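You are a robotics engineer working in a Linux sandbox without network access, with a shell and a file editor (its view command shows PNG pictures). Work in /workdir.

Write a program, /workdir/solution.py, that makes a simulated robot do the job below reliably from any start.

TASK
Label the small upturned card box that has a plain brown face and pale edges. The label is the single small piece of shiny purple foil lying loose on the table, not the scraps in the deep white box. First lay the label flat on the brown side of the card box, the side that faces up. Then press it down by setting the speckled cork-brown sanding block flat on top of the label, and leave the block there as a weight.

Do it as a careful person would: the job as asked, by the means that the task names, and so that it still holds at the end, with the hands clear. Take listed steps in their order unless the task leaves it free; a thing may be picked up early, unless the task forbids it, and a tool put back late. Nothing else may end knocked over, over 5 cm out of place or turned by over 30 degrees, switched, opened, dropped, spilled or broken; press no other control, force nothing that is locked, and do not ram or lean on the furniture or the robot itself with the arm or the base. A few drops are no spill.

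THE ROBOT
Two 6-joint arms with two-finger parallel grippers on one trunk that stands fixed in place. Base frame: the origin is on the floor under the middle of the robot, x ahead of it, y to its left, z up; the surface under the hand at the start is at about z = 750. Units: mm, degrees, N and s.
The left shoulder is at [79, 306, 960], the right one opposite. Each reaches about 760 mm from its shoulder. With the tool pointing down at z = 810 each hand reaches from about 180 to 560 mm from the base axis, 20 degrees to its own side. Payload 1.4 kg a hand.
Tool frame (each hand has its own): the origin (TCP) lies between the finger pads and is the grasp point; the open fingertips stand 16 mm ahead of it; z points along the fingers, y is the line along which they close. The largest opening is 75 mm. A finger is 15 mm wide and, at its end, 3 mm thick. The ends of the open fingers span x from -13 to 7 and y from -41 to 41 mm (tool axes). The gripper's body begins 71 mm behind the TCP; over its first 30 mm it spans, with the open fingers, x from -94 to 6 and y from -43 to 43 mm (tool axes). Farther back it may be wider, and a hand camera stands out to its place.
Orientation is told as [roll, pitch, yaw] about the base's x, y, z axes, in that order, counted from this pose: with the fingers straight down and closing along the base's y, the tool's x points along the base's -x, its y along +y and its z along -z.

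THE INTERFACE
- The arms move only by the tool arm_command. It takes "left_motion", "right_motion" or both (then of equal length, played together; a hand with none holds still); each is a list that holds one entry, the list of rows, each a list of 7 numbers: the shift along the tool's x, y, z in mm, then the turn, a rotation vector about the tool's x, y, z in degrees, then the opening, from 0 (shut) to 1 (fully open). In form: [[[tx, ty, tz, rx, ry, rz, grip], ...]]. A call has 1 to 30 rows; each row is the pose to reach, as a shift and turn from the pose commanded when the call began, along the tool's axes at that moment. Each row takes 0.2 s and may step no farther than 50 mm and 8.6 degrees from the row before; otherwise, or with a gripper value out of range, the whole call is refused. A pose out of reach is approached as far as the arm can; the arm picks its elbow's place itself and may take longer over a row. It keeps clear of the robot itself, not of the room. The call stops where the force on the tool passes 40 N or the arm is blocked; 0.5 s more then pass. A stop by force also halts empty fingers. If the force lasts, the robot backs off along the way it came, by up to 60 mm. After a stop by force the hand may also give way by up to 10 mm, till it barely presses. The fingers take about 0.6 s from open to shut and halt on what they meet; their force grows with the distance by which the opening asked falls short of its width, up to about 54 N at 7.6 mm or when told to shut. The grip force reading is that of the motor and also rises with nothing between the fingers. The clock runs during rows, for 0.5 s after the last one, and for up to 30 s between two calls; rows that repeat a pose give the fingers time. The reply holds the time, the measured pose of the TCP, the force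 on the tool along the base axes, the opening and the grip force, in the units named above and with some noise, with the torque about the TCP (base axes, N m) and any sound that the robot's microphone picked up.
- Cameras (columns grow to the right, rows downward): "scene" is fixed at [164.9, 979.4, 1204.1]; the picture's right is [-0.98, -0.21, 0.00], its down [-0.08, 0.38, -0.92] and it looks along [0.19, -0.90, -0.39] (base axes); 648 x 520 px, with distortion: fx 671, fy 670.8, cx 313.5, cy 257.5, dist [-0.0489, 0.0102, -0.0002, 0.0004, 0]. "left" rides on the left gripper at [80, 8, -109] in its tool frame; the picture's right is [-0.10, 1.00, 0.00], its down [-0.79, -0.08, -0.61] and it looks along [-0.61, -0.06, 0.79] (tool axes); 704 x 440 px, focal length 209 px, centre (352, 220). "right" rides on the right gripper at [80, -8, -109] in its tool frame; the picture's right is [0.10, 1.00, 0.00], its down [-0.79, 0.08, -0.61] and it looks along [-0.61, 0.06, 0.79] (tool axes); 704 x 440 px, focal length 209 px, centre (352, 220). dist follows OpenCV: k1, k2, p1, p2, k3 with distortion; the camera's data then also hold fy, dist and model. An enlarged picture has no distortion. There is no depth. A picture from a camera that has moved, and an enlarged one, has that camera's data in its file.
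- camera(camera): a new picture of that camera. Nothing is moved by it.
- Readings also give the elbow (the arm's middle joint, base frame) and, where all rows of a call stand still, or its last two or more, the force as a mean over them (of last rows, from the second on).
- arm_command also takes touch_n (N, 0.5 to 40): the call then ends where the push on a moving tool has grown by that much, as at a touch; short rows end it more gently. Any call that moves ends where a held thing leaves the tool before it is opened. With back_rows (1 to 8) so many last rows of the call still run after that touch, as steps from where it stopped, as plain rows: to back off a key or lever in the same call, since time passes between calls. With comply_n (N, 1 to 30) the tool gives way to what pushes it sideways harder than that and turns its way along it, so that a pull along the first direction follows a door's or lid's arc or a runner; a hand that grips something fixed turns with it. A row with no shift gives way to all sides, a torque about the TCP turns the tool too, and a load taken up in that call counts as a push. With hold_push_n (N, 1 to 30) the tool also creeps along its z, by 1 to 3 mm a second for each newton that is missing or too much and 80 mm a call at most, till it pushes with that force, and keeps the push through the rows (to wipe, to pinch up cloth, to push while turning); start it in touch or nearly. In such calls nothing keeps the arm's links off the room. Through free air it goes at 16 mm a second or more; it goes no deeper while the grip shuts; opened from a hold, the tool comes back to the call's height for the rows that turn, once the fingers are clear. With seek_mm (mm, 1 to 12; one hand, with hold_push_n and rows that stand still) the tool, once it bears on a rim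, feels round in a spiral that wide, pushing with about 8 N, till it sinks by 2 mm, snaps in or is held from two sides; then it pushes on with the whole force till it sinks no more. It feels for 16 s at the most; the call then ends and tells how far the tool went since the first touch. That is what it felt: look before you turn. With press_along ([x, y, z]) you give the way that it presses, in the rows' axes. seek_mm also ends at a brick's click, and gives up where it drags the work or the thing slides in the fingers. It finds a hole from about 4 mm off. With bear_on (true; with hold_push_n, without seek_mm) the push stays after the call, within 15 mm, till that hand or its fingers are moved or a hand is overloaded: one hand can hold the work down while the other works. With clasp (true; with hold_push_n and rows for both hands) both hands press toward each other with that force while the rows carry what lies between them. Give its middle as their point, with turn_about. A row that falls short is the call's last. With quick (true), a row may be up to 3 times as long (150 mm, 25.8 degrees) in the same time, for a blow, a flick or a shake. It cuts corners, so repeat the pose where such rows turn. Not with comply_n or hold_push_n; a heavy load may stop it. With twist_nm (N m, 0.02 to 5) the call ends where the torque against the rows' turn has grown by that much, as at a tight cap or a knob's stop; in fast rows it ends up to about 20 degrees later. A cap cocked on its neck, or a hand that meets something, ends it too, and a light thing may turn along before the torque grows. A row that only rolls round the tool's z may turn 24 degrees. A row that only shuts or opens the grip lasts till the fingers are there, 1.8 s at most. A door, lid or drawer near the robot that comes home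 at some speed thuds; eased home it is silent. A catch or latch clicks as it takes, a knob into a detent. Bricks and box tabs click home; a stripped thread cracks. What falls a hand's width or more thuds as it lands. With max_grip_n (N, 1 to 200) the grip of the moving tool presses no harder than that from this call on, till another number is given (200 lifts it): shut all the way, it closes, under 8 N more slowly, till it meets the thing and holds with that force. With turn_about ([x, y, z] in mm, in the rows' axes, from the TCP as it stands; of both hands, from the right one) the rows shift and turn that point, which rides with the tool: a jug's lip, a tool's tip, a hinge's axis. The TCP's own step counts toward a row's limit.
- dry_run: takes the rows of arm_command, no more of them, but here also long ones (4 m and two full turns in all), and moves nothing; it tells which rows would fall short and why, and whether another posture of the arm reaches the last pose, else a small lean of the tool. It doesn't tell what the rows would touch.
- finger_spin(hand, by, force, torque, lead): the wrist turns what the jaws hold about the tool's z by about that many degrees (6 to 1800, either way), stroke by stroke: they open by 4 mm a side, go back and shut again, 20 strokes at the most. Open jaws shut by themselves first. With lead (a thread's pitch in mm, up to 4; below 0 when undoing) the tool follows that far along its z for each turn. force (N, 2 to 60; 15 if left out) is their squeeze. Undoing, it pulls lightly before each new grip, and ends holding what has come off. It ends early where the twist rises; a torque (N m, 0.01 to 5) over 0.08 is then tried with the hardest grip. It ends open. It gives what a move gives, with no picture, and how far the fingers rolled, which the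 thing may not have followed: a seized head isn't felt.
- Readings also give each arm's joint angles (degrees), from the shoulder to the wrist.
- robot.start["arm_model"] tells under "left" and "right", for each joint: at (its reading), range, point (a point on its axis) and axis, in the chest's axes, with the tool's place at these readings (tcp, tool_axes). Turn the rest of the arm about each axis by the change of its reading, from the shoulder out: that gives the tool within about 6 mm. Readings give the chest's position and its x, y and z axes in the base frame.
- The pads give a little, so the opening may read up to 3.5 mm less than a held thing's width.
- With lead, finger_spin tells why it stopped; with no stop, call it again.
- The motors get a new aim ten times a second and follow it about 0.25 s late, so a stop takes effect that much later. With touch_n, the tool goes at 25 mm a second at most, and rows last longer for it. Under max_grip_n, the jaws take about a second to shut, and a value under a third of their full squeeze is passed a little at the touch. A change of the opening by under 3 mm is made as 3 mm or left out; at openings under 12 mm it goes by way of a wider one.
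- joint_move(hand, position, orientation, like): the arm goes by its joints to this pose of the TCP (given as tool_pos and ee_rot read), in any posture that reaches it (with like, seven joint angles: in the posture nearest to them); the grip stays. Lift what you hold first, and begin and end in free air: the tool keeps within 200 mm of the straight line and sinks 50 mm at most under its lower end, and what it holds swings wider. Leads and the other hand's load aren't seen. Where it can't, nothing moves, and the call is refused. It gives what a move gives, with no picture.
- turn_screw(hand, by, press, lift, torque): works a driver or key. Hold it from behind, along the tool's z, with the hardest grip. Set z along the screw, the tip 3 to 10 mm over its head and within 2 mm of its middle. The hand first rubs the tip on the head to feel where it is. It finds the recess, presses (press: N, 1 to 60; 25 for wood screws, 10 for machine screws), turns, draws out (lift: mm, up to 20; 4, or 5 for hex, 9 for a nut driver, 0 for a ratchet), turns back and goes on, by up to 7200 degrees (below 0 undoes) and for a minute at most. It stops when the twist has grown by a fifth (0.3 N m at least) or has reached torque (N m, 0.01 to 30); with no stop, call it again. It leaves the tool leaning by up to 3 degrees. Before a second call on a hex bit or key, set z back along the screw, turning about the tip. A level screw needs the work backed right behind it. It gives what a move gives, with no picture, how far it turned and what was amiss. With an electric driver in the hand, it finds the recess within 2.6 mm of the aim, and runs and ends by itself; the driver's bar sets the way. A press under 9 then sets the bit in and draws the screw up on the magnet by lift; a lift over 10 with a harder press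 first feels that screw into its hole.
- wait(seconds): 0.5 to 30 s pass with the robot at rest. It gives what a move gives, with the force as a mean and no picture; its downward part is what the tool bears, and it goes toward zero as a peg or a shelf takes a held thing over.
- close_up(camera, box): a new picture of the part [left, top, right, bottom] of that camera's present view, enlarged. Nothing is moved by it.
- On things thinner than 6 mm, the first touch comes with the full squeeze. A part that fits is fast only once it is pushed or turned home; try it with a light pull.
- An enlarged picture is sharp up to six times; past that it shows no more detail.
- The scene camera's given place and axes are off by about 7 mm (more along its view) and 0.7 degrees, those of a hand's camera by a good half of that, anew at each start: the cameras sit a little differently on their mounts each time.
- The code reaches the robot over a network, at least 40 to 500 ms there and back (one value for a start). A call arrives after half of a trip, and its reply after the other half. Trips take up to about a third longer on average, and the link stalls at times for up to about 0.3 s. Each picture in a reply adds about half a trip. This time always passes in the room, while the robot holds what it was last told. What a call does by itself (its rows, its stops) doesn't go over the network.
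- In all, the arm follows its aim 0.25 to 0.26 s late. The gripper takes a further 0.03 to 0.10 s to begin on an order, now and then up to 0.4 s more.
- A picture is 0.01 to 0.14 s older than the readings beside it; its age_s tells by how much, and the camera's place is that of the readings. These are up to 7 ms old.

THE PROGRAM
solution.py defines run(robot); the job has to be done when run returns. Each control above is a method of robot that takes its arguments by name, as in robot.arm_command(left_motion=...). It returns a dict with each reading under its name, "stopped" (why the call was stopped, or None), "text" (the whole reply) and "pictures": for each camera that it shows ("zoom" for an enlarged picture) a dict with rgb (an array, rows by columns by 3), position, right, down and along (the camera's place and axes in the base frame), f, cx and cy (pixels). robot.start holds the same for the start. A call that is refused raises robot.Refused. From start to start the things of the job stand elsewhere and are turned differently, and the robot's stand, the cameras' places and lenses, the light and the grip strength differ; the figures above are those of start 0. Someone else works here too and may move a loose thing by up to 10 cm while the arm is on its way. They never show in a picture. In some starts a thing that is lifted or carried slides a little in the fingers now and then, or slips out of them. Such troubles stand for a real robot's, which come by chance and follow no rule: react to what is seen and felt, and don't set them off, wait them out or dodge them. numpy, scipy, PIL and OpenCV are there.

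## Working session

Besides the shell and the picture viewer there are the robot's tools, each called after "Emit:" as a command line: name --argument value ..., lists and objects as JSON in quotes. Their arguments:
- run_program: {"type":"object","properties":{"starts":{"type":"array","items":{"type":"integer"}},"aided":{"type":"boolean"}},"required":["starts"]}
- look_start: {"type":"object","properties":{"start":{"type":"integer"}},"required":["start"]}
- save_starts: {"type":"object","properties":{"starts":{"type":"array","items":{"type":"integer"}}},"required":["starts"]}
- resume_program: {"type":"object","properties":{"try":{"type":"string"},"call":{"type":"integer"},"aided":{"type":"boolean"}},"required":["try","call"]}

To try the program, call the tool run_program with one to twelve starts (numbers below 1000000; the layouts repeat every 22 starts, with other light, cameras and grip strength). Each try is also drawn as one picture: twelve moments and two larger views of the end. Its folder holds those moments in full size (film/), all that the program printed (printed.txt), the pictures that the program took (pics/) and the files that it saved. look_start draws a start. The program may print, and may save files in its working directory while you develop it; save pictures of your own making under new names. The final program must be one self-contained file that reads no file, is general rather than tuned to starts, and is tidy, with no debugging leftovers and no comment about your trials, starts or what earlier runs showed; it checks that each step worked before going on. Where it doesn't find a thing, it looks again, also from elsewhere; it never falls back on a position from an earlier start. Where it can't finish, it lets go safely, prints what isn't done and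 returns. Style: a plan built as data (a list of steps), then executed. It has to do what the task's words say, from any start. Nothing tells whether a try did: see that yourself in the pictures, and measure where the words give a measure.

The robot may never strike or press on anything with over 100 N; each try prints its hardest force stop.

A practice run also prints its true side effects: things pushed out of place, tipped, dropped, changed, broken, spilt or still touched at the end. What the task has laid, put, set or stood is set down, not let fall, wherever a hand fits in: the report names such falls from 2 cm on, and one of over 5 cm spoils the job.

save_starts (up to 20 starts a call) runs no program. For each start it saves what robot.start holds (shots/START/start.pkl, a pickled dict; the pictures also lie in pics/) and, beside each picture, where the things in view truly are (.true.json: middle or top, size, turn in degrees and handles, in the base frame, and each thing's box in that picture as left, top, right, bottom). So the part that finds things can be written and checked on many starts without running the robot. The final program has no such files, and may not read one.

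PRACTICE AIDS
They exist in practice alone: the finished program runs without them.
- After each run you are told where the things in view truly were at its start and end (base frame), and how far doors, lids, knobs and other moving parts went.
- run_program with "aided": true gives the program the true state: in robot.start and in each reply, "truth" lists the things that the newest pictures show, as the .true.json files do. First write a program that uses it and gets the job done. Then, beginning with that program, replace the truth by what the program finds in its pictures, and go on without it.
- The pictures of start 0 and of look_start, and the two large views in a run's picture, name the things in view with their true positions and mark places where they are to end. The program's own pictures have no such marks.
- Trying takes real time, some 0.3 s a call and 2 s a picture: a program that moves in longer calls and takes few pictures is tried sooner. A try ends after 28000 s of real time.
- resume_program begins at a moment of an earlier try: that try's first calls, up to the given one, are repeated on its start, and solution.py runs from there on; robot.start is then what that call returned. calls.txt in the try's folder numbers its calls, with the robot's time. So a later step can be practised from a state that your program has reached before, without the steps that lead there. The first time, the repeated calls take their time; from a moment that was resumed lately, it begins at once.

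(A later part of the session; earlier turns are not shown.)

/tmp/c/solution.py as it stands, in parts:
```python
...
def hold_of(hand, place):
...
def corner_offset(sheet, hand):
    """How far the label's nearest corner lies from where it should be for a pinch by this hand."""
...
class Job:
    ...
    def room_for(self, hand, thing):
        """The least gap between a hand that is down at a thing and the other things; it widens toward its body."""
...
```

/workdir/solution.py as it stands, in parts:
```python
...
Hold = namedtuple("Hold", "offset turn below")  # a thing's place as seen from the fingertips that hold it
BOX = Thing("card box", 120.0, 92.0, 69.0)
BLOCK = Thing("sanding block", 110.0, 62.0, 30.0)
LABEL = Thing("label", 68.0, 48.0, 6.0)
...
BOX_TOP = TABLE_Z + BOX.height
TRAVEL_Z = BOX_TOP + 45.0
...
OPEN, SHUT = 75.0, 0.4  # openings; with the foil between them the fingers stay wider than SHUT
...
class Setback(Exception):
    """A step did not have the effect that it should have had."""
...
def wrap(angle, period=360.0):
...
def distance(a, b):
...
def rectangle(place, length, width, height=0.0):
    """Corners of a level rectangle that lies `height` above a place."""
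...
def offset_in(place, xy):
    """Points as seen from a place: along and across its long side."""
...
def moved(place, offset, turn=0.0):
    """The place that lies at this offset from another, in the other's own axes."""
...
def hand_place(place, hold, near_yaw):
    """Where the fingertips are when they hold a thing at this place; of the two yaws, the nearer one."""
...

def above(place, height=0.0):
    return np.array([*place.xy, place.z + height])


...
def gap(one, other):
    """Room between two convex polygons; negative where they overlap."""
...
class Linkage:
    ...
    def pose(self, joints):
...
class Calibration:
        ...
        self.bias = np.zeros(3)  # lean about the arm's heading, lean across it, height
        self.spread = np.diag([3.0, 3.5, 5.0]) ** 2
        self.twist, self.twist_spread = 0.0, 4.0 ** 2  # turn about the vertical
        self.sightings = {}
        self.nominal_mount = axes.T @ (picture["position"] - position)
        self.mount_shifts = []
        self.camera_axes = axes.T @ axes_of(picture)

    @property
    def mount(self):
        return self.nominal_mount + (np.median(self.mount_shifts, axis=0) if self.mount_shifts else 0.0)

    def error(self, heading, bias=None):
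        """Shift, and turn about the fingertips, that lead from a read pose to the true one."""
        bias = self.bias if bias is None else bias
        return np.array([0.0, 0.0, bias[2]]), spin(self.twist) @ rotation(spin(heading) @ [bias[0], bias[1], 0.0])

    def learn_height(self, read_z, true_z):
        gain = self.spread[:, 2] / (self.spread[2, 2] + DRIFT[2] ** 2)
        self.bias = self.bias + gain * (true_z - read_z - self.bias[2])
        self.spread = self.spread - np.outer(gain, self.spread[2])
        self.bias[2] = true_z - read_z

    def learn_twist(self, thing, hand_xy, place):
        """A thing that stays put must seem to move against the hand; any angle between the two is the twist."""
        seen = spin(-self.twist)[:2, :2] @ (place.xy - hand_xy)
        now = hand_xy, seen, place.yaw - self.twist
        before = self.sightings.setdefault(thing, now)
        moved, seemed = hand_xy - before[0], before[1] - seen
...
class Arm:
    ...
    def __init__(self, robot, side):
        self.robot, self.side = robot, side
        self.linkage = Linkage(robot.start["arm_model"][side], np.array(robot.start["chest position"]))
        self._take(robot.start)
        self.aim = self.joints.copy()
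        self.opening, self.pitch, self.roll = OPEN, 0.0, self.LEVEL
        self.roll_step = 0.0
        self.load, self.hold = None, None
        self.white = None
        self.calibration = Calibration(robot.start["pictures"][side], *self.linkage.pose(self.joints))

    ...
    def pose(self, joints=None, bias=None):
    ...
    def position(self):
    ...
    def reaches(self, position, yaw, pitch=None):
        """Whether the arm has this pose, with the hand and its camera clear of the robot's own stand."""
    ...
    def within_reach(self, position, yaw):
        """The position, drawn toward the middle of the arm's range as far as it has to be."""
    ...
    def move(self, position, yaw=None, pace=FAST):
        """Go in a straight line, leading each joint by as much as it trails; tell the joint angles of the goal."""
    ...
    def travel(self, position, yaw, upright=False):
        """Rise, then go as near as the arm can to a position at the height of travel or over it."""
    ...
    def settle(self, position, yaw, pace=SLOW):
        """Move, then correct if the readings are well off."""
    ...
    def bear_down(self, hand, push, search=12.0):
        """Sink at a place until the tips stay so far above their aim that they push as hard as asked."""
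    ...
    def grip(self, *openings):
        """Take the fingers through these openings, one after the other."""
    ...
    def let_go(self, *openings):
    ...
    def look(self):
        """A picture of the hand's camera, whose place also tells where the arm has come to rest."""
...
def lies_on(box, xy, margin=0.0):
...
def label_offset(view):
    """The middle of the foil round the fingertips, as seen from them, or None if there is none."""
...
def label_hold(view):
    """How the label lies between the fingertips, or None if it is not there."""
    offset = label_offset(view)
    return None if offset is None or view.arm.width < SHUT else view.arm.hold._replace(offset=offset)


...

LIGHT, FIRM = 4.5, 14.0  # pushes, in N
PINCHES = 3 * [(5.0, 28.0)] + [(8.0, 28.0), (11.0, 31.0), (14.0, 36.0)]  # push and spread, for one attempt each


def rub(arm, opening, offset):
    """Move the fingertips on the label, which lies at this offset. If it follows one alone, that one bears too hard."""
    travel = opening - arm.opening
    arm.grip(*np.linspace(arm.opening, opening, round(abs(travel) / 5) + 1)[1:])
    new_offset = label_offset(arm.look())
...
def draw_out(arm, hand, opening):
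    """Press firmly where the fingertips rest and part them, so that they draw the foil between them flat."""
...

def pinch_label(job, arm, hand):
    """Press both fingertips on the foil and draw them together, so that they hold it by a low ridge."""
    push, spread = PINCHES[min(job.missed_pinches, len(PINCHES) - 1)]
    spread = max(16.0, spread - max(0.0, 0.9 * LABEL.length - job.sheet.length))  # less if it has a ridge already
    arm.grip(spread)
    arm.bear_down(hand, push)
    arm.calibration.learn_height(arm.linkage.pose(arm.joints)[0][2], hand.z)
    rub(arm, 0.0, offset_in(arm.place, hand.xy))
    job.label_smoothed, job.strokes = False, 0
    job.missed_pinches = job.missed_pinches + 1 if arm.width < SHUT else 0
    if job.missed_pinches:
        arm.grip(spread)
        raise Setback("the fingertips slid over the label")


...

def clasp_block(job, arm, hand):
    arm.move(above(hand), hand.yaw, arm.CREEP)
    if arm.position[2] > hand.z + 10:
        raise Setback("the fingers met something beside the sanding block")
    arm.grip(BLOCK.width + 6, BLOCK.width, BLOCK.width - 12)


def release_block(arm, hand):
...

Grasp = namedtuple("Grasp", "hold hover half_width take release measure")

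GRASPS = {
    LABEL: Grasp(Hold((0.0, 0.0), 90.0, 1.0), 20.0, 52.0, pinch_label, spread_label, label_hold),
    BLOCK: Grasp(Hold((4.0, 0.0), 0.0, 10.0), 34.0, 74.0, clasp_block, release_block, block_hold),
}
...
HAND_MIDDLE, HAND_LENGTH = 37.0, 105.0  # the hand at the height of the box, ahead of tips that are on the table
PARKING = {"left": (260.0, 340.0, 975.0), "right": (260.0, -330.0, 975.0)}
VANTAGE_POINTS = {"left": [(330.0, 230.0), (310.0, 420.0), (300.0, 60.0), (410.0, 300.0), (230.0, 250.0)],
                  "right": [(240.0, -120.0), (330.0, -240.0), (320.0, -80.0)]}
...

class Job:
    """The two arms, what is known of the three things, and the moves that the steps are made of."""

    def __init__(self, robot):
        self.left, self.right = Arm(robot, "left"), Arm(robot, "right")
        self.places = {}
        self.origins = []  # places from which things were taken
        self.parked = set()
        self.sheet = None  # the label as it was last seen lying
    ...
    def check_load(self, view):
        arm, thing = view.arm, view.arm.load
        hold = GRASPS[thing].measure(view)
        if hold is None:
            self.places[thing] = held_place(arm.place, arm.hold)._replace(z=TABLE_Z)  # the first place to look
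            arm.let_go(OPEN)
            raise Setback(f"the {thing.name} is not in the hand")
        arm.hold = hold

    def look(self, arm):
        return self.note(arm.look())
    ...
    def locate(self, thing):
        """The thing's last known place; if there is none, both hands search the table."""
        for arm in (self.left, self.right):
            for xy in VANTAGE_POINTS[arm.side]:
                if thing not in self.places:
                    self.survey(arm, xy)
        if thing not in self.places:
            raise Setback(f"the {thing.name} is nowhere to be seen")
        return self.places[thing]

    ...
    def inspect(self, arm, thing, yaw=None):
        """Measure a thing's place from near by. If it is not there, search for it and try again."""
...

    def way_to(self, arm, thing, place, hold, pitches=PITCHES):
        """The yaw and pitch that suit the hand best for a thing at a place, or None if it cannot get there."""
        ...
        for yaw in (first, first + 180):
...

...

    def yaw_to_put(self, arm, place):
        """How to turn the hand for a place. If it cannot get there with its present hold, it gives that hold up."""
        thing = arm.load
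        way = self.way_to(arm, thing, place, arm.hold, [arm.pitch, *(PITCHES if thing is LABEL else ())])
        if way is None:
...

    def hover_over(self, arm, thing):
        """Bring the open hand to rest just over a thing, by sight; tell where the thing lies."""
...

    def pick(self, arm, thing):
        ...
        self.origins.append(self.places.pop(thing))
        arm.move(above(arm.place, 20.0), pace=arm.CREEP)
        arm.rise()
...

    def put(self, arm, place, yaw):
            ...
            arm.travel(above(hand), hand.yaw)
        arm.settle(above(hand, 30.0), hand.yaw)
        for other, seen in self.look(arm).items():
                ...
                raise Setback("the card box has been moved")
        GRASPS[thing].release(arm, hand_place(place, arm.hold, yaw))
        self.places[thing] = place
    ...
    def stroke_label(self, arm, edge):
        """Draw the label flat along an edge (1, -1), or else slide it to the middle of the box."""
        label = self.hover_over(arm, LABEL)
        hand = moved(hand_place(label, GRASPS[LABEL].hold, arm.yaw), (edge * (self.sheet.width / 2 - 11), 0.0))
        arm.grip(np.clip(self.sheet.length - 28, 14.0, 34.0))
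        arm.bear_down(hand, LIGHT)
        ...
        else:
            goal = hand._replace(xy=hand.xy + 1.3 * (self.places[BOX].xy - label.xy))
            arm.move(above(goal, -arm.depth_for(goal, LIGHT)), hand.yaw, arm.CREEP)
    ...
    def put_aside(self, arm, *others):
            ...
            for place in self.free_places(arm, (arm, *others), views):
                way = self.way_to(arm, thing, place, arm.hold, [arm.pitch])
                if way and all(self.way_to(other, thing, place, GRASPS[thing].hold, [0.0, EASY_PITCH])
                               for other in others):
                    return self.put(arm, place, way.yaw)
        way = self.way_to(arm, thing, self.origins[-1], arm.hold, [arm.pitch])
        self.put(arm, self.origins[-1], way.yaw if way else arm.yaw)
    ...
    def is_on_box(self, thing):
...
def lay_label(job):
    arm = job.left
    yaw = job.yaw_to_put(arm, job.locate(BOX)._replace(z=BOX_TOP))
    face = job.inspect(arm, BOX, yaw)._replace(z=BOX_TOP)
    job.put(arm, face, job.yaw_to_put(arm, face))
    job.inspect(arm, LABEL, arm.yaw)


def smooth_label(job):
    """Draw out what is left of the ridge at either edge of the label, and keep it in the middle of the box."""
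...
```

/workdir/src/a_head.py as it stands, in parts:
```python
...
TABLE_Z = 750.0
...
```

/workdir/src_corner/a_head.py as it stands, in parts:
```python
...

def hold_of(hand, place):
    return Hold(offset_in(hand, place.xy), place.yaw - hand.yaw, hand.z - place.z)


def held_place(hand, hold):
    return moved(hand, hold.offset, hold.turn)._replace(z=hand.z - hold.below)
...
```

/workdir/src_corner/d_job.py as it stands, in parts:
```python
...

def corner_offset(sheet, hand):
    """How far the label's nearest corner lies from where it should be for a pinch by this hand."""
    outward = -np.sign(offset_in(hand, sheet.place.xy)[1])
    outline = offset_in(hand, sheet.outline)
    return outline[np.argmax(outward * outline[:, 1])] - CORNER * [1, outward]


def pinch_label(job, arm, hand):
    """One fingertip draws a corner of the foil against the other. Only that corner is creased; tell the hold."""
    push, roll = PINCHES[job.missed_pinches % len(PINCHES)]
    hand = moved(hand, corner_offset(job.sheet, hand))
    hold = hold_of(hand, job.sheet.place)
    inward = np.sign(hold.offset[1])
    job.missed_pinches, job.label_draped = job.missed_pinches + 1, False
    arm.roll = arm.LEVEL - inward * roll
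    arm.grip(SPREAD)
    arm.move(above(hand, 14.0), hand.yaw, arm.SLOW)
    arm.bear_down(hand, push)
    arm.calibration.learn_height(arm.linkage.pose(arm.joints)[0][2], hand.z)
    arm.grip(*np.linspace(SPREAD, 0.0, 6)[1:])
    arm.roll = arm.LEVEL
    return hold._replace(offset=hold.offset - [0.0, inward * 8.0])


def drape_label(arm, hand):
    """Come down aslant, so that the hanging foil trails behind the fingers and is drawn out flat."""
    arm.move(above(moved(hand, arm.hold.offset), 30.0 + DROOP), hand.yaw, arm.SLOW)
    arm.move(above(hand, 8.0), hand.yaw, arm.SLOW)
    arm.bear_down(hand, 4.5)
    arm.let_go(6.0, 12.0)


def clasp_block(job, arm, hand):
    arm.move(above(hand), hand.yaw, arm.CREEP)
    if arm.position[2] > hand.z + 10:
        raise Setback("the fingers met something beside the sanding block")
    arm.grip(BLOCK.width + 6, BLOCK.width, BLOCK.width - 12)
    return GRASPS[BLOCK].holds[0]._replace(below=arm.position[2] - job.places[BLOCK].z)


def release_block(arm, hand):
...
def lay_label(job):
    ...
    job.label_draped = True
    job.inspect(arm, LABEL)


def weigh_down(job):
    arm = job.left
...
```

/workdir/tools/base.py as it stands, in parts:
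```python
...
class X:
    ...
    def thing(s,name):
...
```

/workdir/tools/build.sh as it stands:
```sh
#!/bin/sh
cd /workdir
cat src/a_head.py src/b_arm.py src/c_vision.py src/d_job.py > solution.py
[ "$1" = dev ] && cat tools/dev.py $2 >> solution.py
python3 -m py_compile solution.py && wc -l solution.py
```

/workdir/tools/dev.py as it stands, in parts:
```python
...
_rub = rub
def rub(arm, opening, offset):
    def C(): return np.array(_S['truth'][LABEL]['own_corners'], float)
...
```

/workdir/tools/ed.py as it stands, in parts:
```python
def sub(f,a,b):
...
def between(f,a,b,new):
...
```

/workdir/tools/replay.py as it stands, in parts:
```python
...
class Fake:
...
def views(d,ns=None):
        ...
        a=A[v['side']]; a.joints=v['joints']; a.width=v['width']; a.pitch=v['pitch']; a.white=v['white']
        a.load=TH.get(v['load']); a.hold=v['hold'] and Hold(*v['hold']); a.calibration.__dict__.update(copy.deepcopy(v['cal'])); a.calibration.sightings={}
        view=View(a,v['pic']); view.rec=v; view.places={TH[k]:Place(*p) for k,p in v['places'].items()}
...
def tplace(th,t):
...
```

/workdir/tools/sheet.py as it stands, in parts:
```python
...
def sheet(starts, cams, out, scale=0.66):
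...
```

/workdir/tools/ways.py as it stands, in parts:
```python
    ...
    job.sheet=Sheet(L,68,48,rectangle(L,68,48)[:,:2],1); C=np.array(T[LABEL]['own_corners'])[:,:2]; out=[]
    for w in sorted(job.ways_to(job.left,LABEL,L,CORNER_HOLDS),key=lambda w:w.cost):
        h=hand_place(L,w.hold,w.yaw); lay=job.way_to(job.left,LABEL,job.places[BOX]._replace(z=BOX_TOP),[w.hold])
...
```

```bash
cd /workdir; cp src_v4/* src/; cat tools/ed.py; PYTHONPATH=tools python3 - <<'E'
from ed import *
sub('a','''def above(place, height=0.0):''','''def hold_of(hand, place):
    return Hold(offset_in(hand, place.xy), place.yaw - hand.yaw, hand.z - place.z)


def above(place, height=0.0):''')
sub('b','''        self.load, self.hold = None, None
        self.white''','''        self.grasp = None  # how it holds its load
        self.white''')
sub('b','''    @property
    def travel_z(self):
        """Height at which the hand and its load pass over the box and what lies on it."""
        return TRAVEL_Z + (0.0 if self.load is None else self.hold.below)
''','''    @property
    def load(self):
        return self.grasp and self.grasp.thing

    @property
    def hold(self):
        return self.grasp and self.grasp.hold

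    @property
    def travel_z(self):
        """Height at which the hand and its load pass over the box and what lies on it."""
        return TRAVEL_Z + (0.0 if self.load is None else self.hold.below + self.grasp.droop)
''')
sub('b','''        self.load, self.hold = None, None
        self.grip''','''        self.grasp = None
        self.grip''')
sub('c','''    offset = label_offset(view)
    return None if offset is None or view.arm.width < SHUT else view.arm.hold._replace(offset=offset)
''','''    arm, offset = view.arm, label_offset(view)
    if offset is None or arm.width < SHUT:
        return None
    return arm.hold if arm.grasp.droop else arm.hold._replace(offset=offset)
''')
between('d','LIGHT, FIRM =','def rub(','''LIGHT, FIRM = 4.5, 14.0  # pushes, in N
PINCHES = 4 * [(5.0, 28.0)] + [(8.0, 28.0), (11.0, 31.0), (14.0, 36.0)]  # push and spread after so many misses
CORNER_SPREAD = 26.0  # opening with which one finger comes down on the label and the other beyond its corner
CORNER_AT = np.array([1.0, 3.0])  # where that corner is then: ahead of the tips' middle, and toward the outer finger
CORNER_MISSES = 2  # after so many the label is taken in its middle


''')
between('d','def pinch_label(','def clasp_block(','''def corner_offset(sheet, hand):
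    """How far the label's nearest corner lies from where it should be for a pinch by this hand."""
    outward = -np.sign(offset_in(hand, sheet.place.xy)[1])
    outline = offset_in(hand, sheet.outline)
    return outline[np.argmax(outward * outline[:, 1])] - CORNER_AT * [1, outward]


def press_tips(arm, hand, spread, push):
    arm.grip(spread)
    arm.move(above(hand, 14.0), hand.yaw, arm.SLOW)
    arm.bear_down(hand, push)
    arm.calibration.learn_height(arm.linkage.pose(arm.joints)[0][2], hand.z)


def check_pinch(job, arm, spread):
    job.label_smoothed, job.strokes = False, 0
    if arm.width < SHUT:
        job.missed_pinches += 1
        arm.grip(spread)
        raise Setback("the fingertips slid over the label")


def pinch_corner(job, arm, hand):
    """One fingertip draws a corner of the foil against the other, so that only this corner is bent."""
    hand = moved(hand, corner_offset(job.sheet, hand))
    hold, roll = hold_of(hand, job.sheet.place), arm.roll
    inward = np.sign(hold.offset[1])
    try:
        arm.roll = arm.LEVEL - 0.8 * inward  # the finger that is on the foil bears the harder
        press_tips(arm, hand, CORNER_SPREAD, 5.0)
        arm.grip(*np.linspace(CORNER_SPREAD, 0.0, 6)[1:])
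    finally:
        arm.roll = roll
    check_pinch(job, arm, CORNER_SPREAD)
    return hold._replace(offset=hold.offset - [0.0, 8.0 * inward])


def drape_label(arm, hand):
    """Come down aslant, so that the hanging foil trails behind the fingers and is drawn out flat."""
    start = above(moved(hand, 1.8 * arm.hold.offset), HOVER + arm.grasp.droop)
    arm.move(arm.within_reach(start, hand.yaw), hand.yaw, arm.CARRY)
    arm.move(above(hand, 8.0), hand.yaw, arm.SLOW)
    arm.bear_down(hand, LIGHT)
    arm.let_go(6.0, 12.0)


def pinch_middle(job, arm, hand):
    """Press both fingertips on the foil and draw them together, so that they hold it by a low ridge."""
    push, spread = PINCHES[min(job.missed_pinches, len(PINCHES) - 1)]
    spread = max(16.0, spread - max(0.0, 0.9 * LABEL.length - job.sheet.length))  # less if it has a ridge already
    press_tips(arm, hand, spread, push)
    rub(arm, 0.0, offset_in(arm.place, hand.xy))
    check_pinch(job, arm, spread)
    return BY_MIDDLE.hold


def spread_label(arm, hand):
    arm.bear_down(hand, LIGHT)
    arm.let_go(6.0, 12.0)
    draw_out(arm, hand, 36.0)


''')
sub('d','''    arm.grip(BLOCK.width + 6, BLOCK.width, BLOCK.width - 12)
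''','''    arm.grip(BLOCK.width + 6, BLOCK.width, BLOCK.width - 12)
    return BY_SIDES.hold._replace(below=arm.position[2] - job.places[BLOCK].z)
''')
between('d','Grasp = namedtuple','PARKING =','''# hover: the height from which the hand takes aim; opening: the fingers' when they are down; droop: how much lower the
# thing may hang than it lay; swing: how far the hand may be turned from the arm; cost: how much worse than another it is
Grasp = namedtuple("Grasp", "thing hold hover opening droop swing cost take release measure")

BY_CORNERS = [Grasp(LABEL, Hold(CORNER_AT * [1, side] - [7.0 * side * end, 41.0 * side], 45.0 * end, 1.0),
                    36.0, CORNER_SPREAD, 55.0, 48.0, 0.0, pinch_corner, drape_label, label_hold)
              for side in (1, -1) for end in (1, -1)]
BY_MIDDLE = Grasp(LABEL, Hold((0.0, 0.0), 90.0, 1.0), 20.0, 34.0, 0.0, 180.0, 10.0,
                  pinch_middle, spread_label, label_hold)
BY_SIDES = Grasp(BLOCK, Hold((4.0, 0.0), 0.0, 10.0), 34.0, OPEN, 0.0, 180.0, 0.0,
                 clasp_block, release_block, block_hold)
Way = namedtuple("Way", "cost yaw pitch grasp")

PITCHES = np.arange(0.0, 25.0, 3.0)
EASY_PITCH = 12.0
HOVER = 30.0  # height at which a held thing waits for a last look
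''')
sub('d','''        hold = GRASPS[thing].measure(view)''','''        hold = arm.grasp.measure(view)''')
sub('d','''        arm.hold = hold

''','''        arm.grasp = arm.grasp._replace(hold=hold)

''')
between('d','    def way_to(self','    def yaw_to_put(','''    def room_for(self, grasp, hand):
        """The least gap between the other things and a hand that is down at its place; it widens toward its body."""
        gaps = [100.0]
        for other in {BOX, BLOCK} & set(self.places) - {grasp.thing}:
            height = self.places[other].z + other.height - hand.z
            if height > 0:
                length, width = 20 + 1.15 * height, grasp.opening + 12 + 0.85 * height
                body = rectangle(moved(hand, (length / 2 - 10, 0.0)), length, width)
                gaps.append(gap(body[:, :2], rectangle(self.places[other], other.length, other.width)[:, :2]))
        return min(gaps)

    def way_to(self, arm, grasp, place, pitches=PITCHES, swing=180.0):
        """The yaw and pitch that suit the hand best for a thing at a place, or None if it cannot get there."""
        heading, ways = arm.heading(place.xy), []
        first = hand_place(place, grasp.hold, heading).yaw
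        for yaw in (first, first + 180):
            hand = hand_place(place, grasp.hold, yaw)
            room = self.room_for(grasp, hand)
            off_box = place.z == BOX_TOP and not lies_on(self.places[BOX], hand.xy, 4.0)
            if room < -10 or off_box or abs(wrap(yaw - heading)) > swing:
                continue
            for pitch in pitches:
                if all(arm.reaches(above(hand, height), yaw, pitch) for height in (grasp.hover + grasp.droop, -10.0)):
                    cost = grasp.cost + pitch + abs(wrap(yaw - heading + 15)) / 100 + max(0.0, 20 - room) ** 2 / 25
                    ways.append(Way(cost, yaw, pitch, grasp))
                    break
        return cheapest(ways)

    def ways_to_label(self, arm):
        """A whole corner is the best hold, if the left hand can lay the label on the box with it."""
        place = self.places[LABEL]
        yield self.way_to(arm, BY_MIDDLE, place)
        for grasp in BY_CORNERS if self.missed_pinches < CORNER_MISSES else ():
            way = self.way_to(arm, grasp, place, swing=grasp.swing)
            if way and (arm is self.right or BOX in self.places and self.way_to(arm, grasp, face_of(self.places[BOX]))):
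                fault = np.linalg.norm(corner_offset(self.sheet, hand_place(place, grasp.hold, way.yaw)))
                yield way._replace(cost=way.cost + max(0.0, fault - 6))

    def way_to_pick(self, arm, thing):
        """The block stays level only if the hand keeps its pitch, so that has to do for the way to the label too."""
        if thing is LABEL:
            return cheapest(self.ways_to_label(arm))
        onward = arm is self.left and self.is_on_box(LABEL) and self.way_to(arm, BY_SIDES, self.places[LABEL])
        return self.way_to(arm, BY_SIDES, self.places[BLOCK], PITCHES[PITCHES >= (onward.pitch if onward else 0)])

''')
sub('d','''class Job:''','''def cheapest(ways):
    return min(filter(None, ways), key=lambda way: way.cost, default=None)


def face_of(box):
    return box._replace(z=BOX_TOP)


class Job:''')
sub('d','''        way = self.way_to(arm, thing, place, arm.hold, [arm.pitch, *(PITCHES if thing is LABEL else ())])''','''        way = self.way_to(arm, arm.grasp, place, [arm.pitch, *(PITCHES if thing is LABEL else ())])''')
between('d','    def hover_over(','        arm.move(above(arm.place, 20.0), pace=arm.CREEP)','''    def hover_over(self, arm, thing, way):
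        """Bring the open hand to rest just over a thing, by sight; tell the hand's place for the grasp."""
        if way is None:
            raise Setback(f"the {arm.side} hand cannot get at the {thing.name}")
        grasp, place = way.grasp, self.places[thing]
        hand = hand_place(place, grasp.hold, way.yaw)
        arm.pitch = way.pitch
        arm.travel(above(hand, grasp.hover), hand.yaw)
        for _ in range(4):
            arm.settle(above(hand, grasp.hover), hand.yaw, arm.CARRY)
            seen = self.look(arm).get(thing)
            if seen is None or distance(seen.xy, place.xy) > 25 or abs(wrap(seen.yaw - place.yaw, 180)) > 20:
                raise Setback(f"the {thing.name} has gone from under the hand")
            hand = hand_place(seen, grasp.hold, hand.yaw)
            if distance(hand.xy, arm.position[:2]) < 5 and abs(wrap(hand.yaw - arm.yaw)) < 5:
                return hand
        raise Setback(f"the hand does not come to rest over the {thing.name}")

    def pick(self, arm, thing):
        """Take a thing from where it lies, lift it and see that it is held."""
        self.inspect(arm, thing)
        way = self.way_to_pick(arm, thing)
        hand = self.hover_over(arm, thing, way)
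        arm.grasp = way.grasp._replace(hold=way.grasp.take(self, arm, hand))
        self.origins.append(self.places.pop(thing))
''')
sub('d','''        arm.settle(above(hand, 30.0), hand.yaw)''','''        arm.settle(above(hand, HOVER + arm.grasp.droop), hand.yaw)''')
sub('d','''        GRASPS[thing].release(arm,''','''        arm.grasp.release(arm,''')
sub('d','''        label = self.hover_over(arm, LABEL)
        hand = moved(hand_place(label, GRASPS[LABEL].hold, arm.yaw), (edge * (self.sheet.width / 2 - 11), 0.0))
''','''        hand = self.hover_over(arm, LABEL, self.way_to(arm, BY_MIDDLE, self.inspect(arm, LABEL)))
        hand = moved(hand, (edge * (self.sheet.width / 2 - 11), 0.0))
''')
sub('d','''(self.places[BOX].xy - label.xy))''','''(self.places[BOX].xy - self.places[LABEL].xy))''')
sub('d','''                way = self.way_to(arm, thing, place, arm.hold, [arm.pitch])
                if way and all(self.way_to(other, thing, place, GRASPS[thing].hold, [0.0, EASY_PITCH])
                               for other in others):''','''                way = self.way_to(arm, arm.grasp, place, [arm.pitch])
                if way and all(self.way_to(other, plain, place, [0.0, EASY_PITCH]) for other in others):''')
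sub('d','''        for xy in VANTAGE_POINTS[arm.side]:
            views.append''','''        plain = BY_MIDDLE if thing is LABEL else BY_SIDES
        for xy in VANTAGE_POINTS[arm.side]:
            views.append''')
sub('d','''self.way_to(arm, thing, self.origins[-1], arm.hold, [arm.pitch])''','''self.way_to(arm, arm.grasp, self.origins[-1], [arm.pitch])''')
sub('d','''job.yaw_to_put(arm, job.locate(BOX)._replace(z=BOX_TOP))
    face = job.inspect(arm, BOX, yaw)._replace(z=BOX_TOP)
''','''job.yaw_to_put(arm, face_of(job.locate(BOX)))
    face = face_of(job.inspect(arm, BOX, yaw))
''')
sub('d','''    job.inspect(arm, LABEL, arm.yaw)


def smooth''','''    job.inspect(arm, LABEL)


def smooth''')
E
grep -n "GRASPS" src/*; cp tools/dev.py tools/dev_v4.py; cp tools/dev_corner.py tools/dev.py; sh tools/build.sh; awk 'length>120' solution.py
sed -i "s/a.load=TH.get(v\['load'\]); a.hold=v\['hold'\] and Hold(\*v\['hold'\]);/a.grasp=v['load'] and (BY_SIDES if v['load']==BLOCK.name else BY_MIDDLE)._replace(hold=Hold(*v['hold']));/" tools/replay.py
python3 - <<'E'
s=open('/workdir/tools/ways.py').read()
i=s.index('    for w in sorted')
s=s[:i]+'''    t0=time.time(); W=sorted(filter(None,job.ways_to_label(job.left)),key=lambda w:w.cost); t0=time.time()-t0
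    for w in W:
        h=hand_place(L,w.grasp.hold,w.yaw); lay=job.way_to(job.left,w.grasp,face_of(job.places[BOX]))
        out.append('%s %.1f p%d r%.0f rel%.0f/%s'%('mid' if w.grasp is BY_MIDDLE else 'c%d'%np.linalg.norm(C-h.xy,axis=1).argmin(),w.cost,w.pitch,job.room_for(w.grasp,h),wrap(w.yaw-job.left.heading(h.xy)),lay and int(lay.pitch)))
    print(s,' | '.join(out),'%.1fs'%t0)
'''
open('/workdir/tools/ways.py','w').write(s)
E
python3 tools/ways.py
```

```text
def sub(f,a,b):
    f='/workdir/src/'+{'a':'a_head','b':'b_arm','c':'c_vision','d':'d_job'}[f]+'.py'
    s=open(f).read(); assert s.count(a)==1,(f,a,s.count(a)); open(f,'w').write(s.replace(a,b))
def between(f,a,b,new):
    f='/workdir/src/'+{'a':'a_head','b':'b_arm','c':'c_vision','d':'d_job'}[f]+'.py'
    s=open(f).read(); assert s.count(a)==1,(f,a,s.count(a)); i=s.index(a); j=len(s) if b is None else s.index(b,i+1); open(f,'w').write(s[:i]+new+s[j:])
1332 solution.py
# thing may hang than it lay; swing: how far the hand may be turned from the arm; cost: how much worse than another it is
0 c3 0.2 p0 r100 rel-6/0 | c1 0.2 p0 r37 rel10/0 | mid 10.3 p0 r46 rel-43/0 0.1s
1 c3 0.5 p0 r57 rel30/0 | c1 3.5 p0 r11 rel39/0 | mid 10.0 p0 r42 rel-11/0 0.0s
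2 c3 0.2 p0 r39 rel0/0 | c1 0.2 p0 r98 rel13/0 | mid 10.2 p0 r92 rel-38/0 0.1s
3 c3 0.3 p0 r93 rel5/0 | c1 0.3 p0 r72 rel15/0 | mid 10.2 p0 r100 rel-35/0 0.0s
4 c3 0.5 p0 r46 rel25/0 | mid 19.8 p0 r4 rel-15/0 0.0s
5 c3 0.5 p0 r48 rel30/0 | mid 10.1 p0 r24 rel-9/0 0.0s
6 c1 0.3 p0 r70 rel25/0 | c3 1.5 p0 r15 rel14/0 | mid 10.1 p0 r60 rel-25/0 0.0s
7 c1 0.2 p0 r30 rel10/0 | mid 10.3 p0 r28 rel-43/0 0.0s
8  0.0s
9 c1 0.2 p0 r44 rel10/0 | c3 0.5 p0 r17 rel-6/0 | mid 10.3 p0 r59 rel-43/0 0.1s
10 c3 0.2 p0 r20 rel-6/0 | mid 12.9 p0 r12 rel-43/0 0.0s
11 c3 0.3 p0 r71 rel14/0 | c1 0.3 p0 r26 rel25/0 | mid 10.1 p0 r55 rel-25/0 0.1s
12 c1 0.5 p0 r65 rel37/0 | c3 1.3 p0 r15 rel24/0 | mid 10.0 p0 r58 rel-14/0 0.0s
13 c3 0.5 p0 r73 rel24/0 | c1 0.5 p0 r41 rel37/0 | mid 10.0 p0 r65 rel-14/0 0.0s
14 c1 0.2 p0 r31 rel13/0 | mid 10.2 p0 r39 rel-38/0 | c3 24.6 p0 r-5 rel0/0 0.0s
15 c3 0.2 p0 r76 rel0/0 | c1 0.2 p0 r71 rel13/0 | mid 10.2 p0 r96 rel-38/0 0.1s
16 c3 0.3 p0 r62 rel14/0 | c1 0.3 p0 r82 rel25/0 | mid 10.1 p0 r100 rel-25/0 0.1s
17 c3 0.5 p0 r89 rel24/0 | c1 0.5 p0 r55 rel37/0 | mid 10.0 p0 r72 rel-14/0 0.1s
18 c3 0.2 p0 r75 rel-6/0 | c1 0.2 p0 r47 rel10/0 | mid 10.3 p0 r66 rel-43/0 0.1s
19 c3 0.2 p0 r100 rel0/0 | c1 0.2 p0 r84 rel13/0 | mid 10.2 p0 r99 rel-38/0 0.1s
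20 c3 0.0 p0 r67 rel-26/0 | c1 0.0 p0 r27 rel-11/0 | mid 10.5 p0 r42 rel-64/0 0.1s
21 c3 0.2 p0 r94 rel0/0 | c1 0.2 p0 r20 rel13/0 | mid 10.2 p0 r57 rel-38/0 0.0s
```

```bash
cd /workdir; cat > /tmp/l8.py <<'E'
exec(open('/workdir/tools/replay.py').read())
import glob,json
s=8
st=pickle.load(open(f'/workdir/shots/{s}/start.pkl','rb')); job=Job(Fake(st)); T={}
for f in glob.glob(f'/workdir/shots/{s}/**/*.true.json',recursive=True):
    d=json.load(open(f)); d=d if isinstance(d,list) else d.get('things',d)
    for t in d:
        k={'offcut of foil':LABEL,'upturned card box':BOX,'sanding block':BLOCK}.get(t['name'])
        if k and t['centre'][2]<900: T[k]=t
job.places={k:tplace(k,t) for k,t in T.items()}; L=job.places[LABEL]=job.places[LABEL]._replace(z=TABLE_Z)
print(job.places)
im=np.full((600,800,3),255,np.uint8)
def P(p): return np.int32([400-(p[:,1]-L.xy[1])*2.2,300-(p[:,0]-L.xy[0])*2.2]).T
for k,p in job.places.items(): cv2.polylines(im,[P(rectangle(p,k.length,k.width))],True,{LABEL:(200,0,200),BOX:(0,0,0),BLOCK:(0,100,200)}[k],2)
for g in BY_CORNERS+[BY_MIDDLE]:
    for y in (0,180):
        h=hand_place(L,g.hold,hand_place(L,g.hold,job.left.heading(L.xy)).yaw+y); r=wrap(h.yaw-job.left.heading(L.xy))
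        if abs(r)<100:
            print('mid' if g is BY_MIDDLE else 'c',h.xy,round(r),round(job.room_for(g,h)))
            cv2.polylines(im,[P(rectangle(h,11,g.opening+6))],True,(0,150,0),1)
cv2.imwrite('/workdir/view/a.png',im)
E
python3 /tmp/l8.py; ls runs | grep -E "start(8|30|52|74|96)$"
```

```text
{Thing(name='label', length=68.0, width=48.0, height=6.0): Place(xy=array([ 425.,  205.]), yaw=np.float64(26.945748428504753), z=750.0), Thing(name='card box', length=120.0, width=92.0, height=69.0): Place(xy=array([ 437.,  332.]), yaw=87.0, z=750.0), Thing(name='sanding block', length=110.0, width=62.0, height=30.0): Place(xy=array([ 432.,  104.]), yaw=85.0, z=750.0)}
c [ 442.5  239.3] -3 -17
c [ 386.4  209.2] 87 -26
c [ 463.6  200.8] -93 -2
c [ 405.6  171.4] -3 -31
c [ 463.   198.9] 87 -26
c [ 387.   211.1] -93 2
mid [ 425.  205.] -48 -10
025_start30
026_start30
027_start30
028_start30
029_start30
030_start30
031_start30
032_start30
033_start30
034_start30
035_start30
036_start30
037_start52
040_start52
041_start52
042_start30
042_start52
044_start52
048_start74
```

View /workdir/view/a.png

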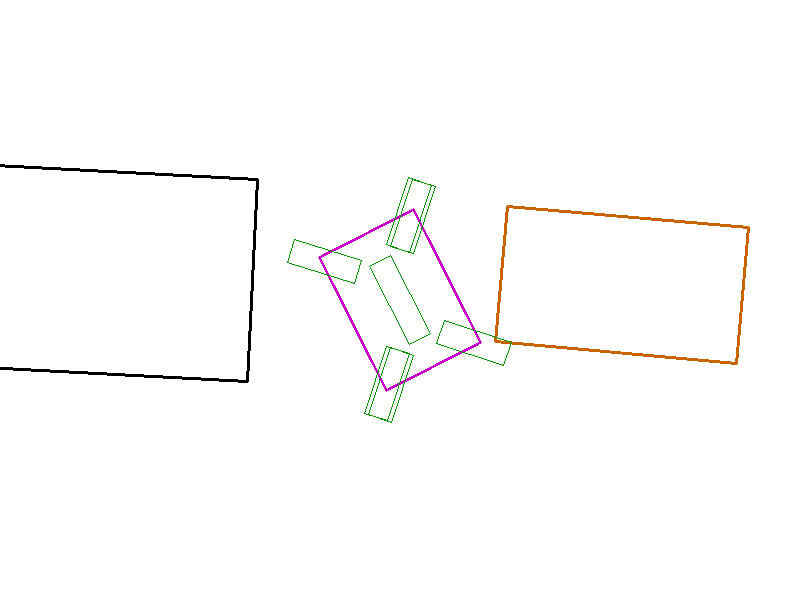

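```bash
cd /workdir; PYTHONPATH=tools python3 - <<'E'
from ed import *
sub('d','if room < -10 or','if room < -20 or')
sub('d','''# hover: the height from which the hand takes aim; opening: the fingers' when they are down; droop: how much lower the
# thing may hang than it lay; swing: how far the hand may be turned from the arm; cost: how much worse than another it is
''','''# hover: the height from which the hand takes aim; opening: that of the fingers when they are down;
# droop: how far the thing may sag below them; swing: how far the hand may be turned from the arm's heading
''')
E
sh tools/build.sh dev
```

```text
1432 solution.py
```

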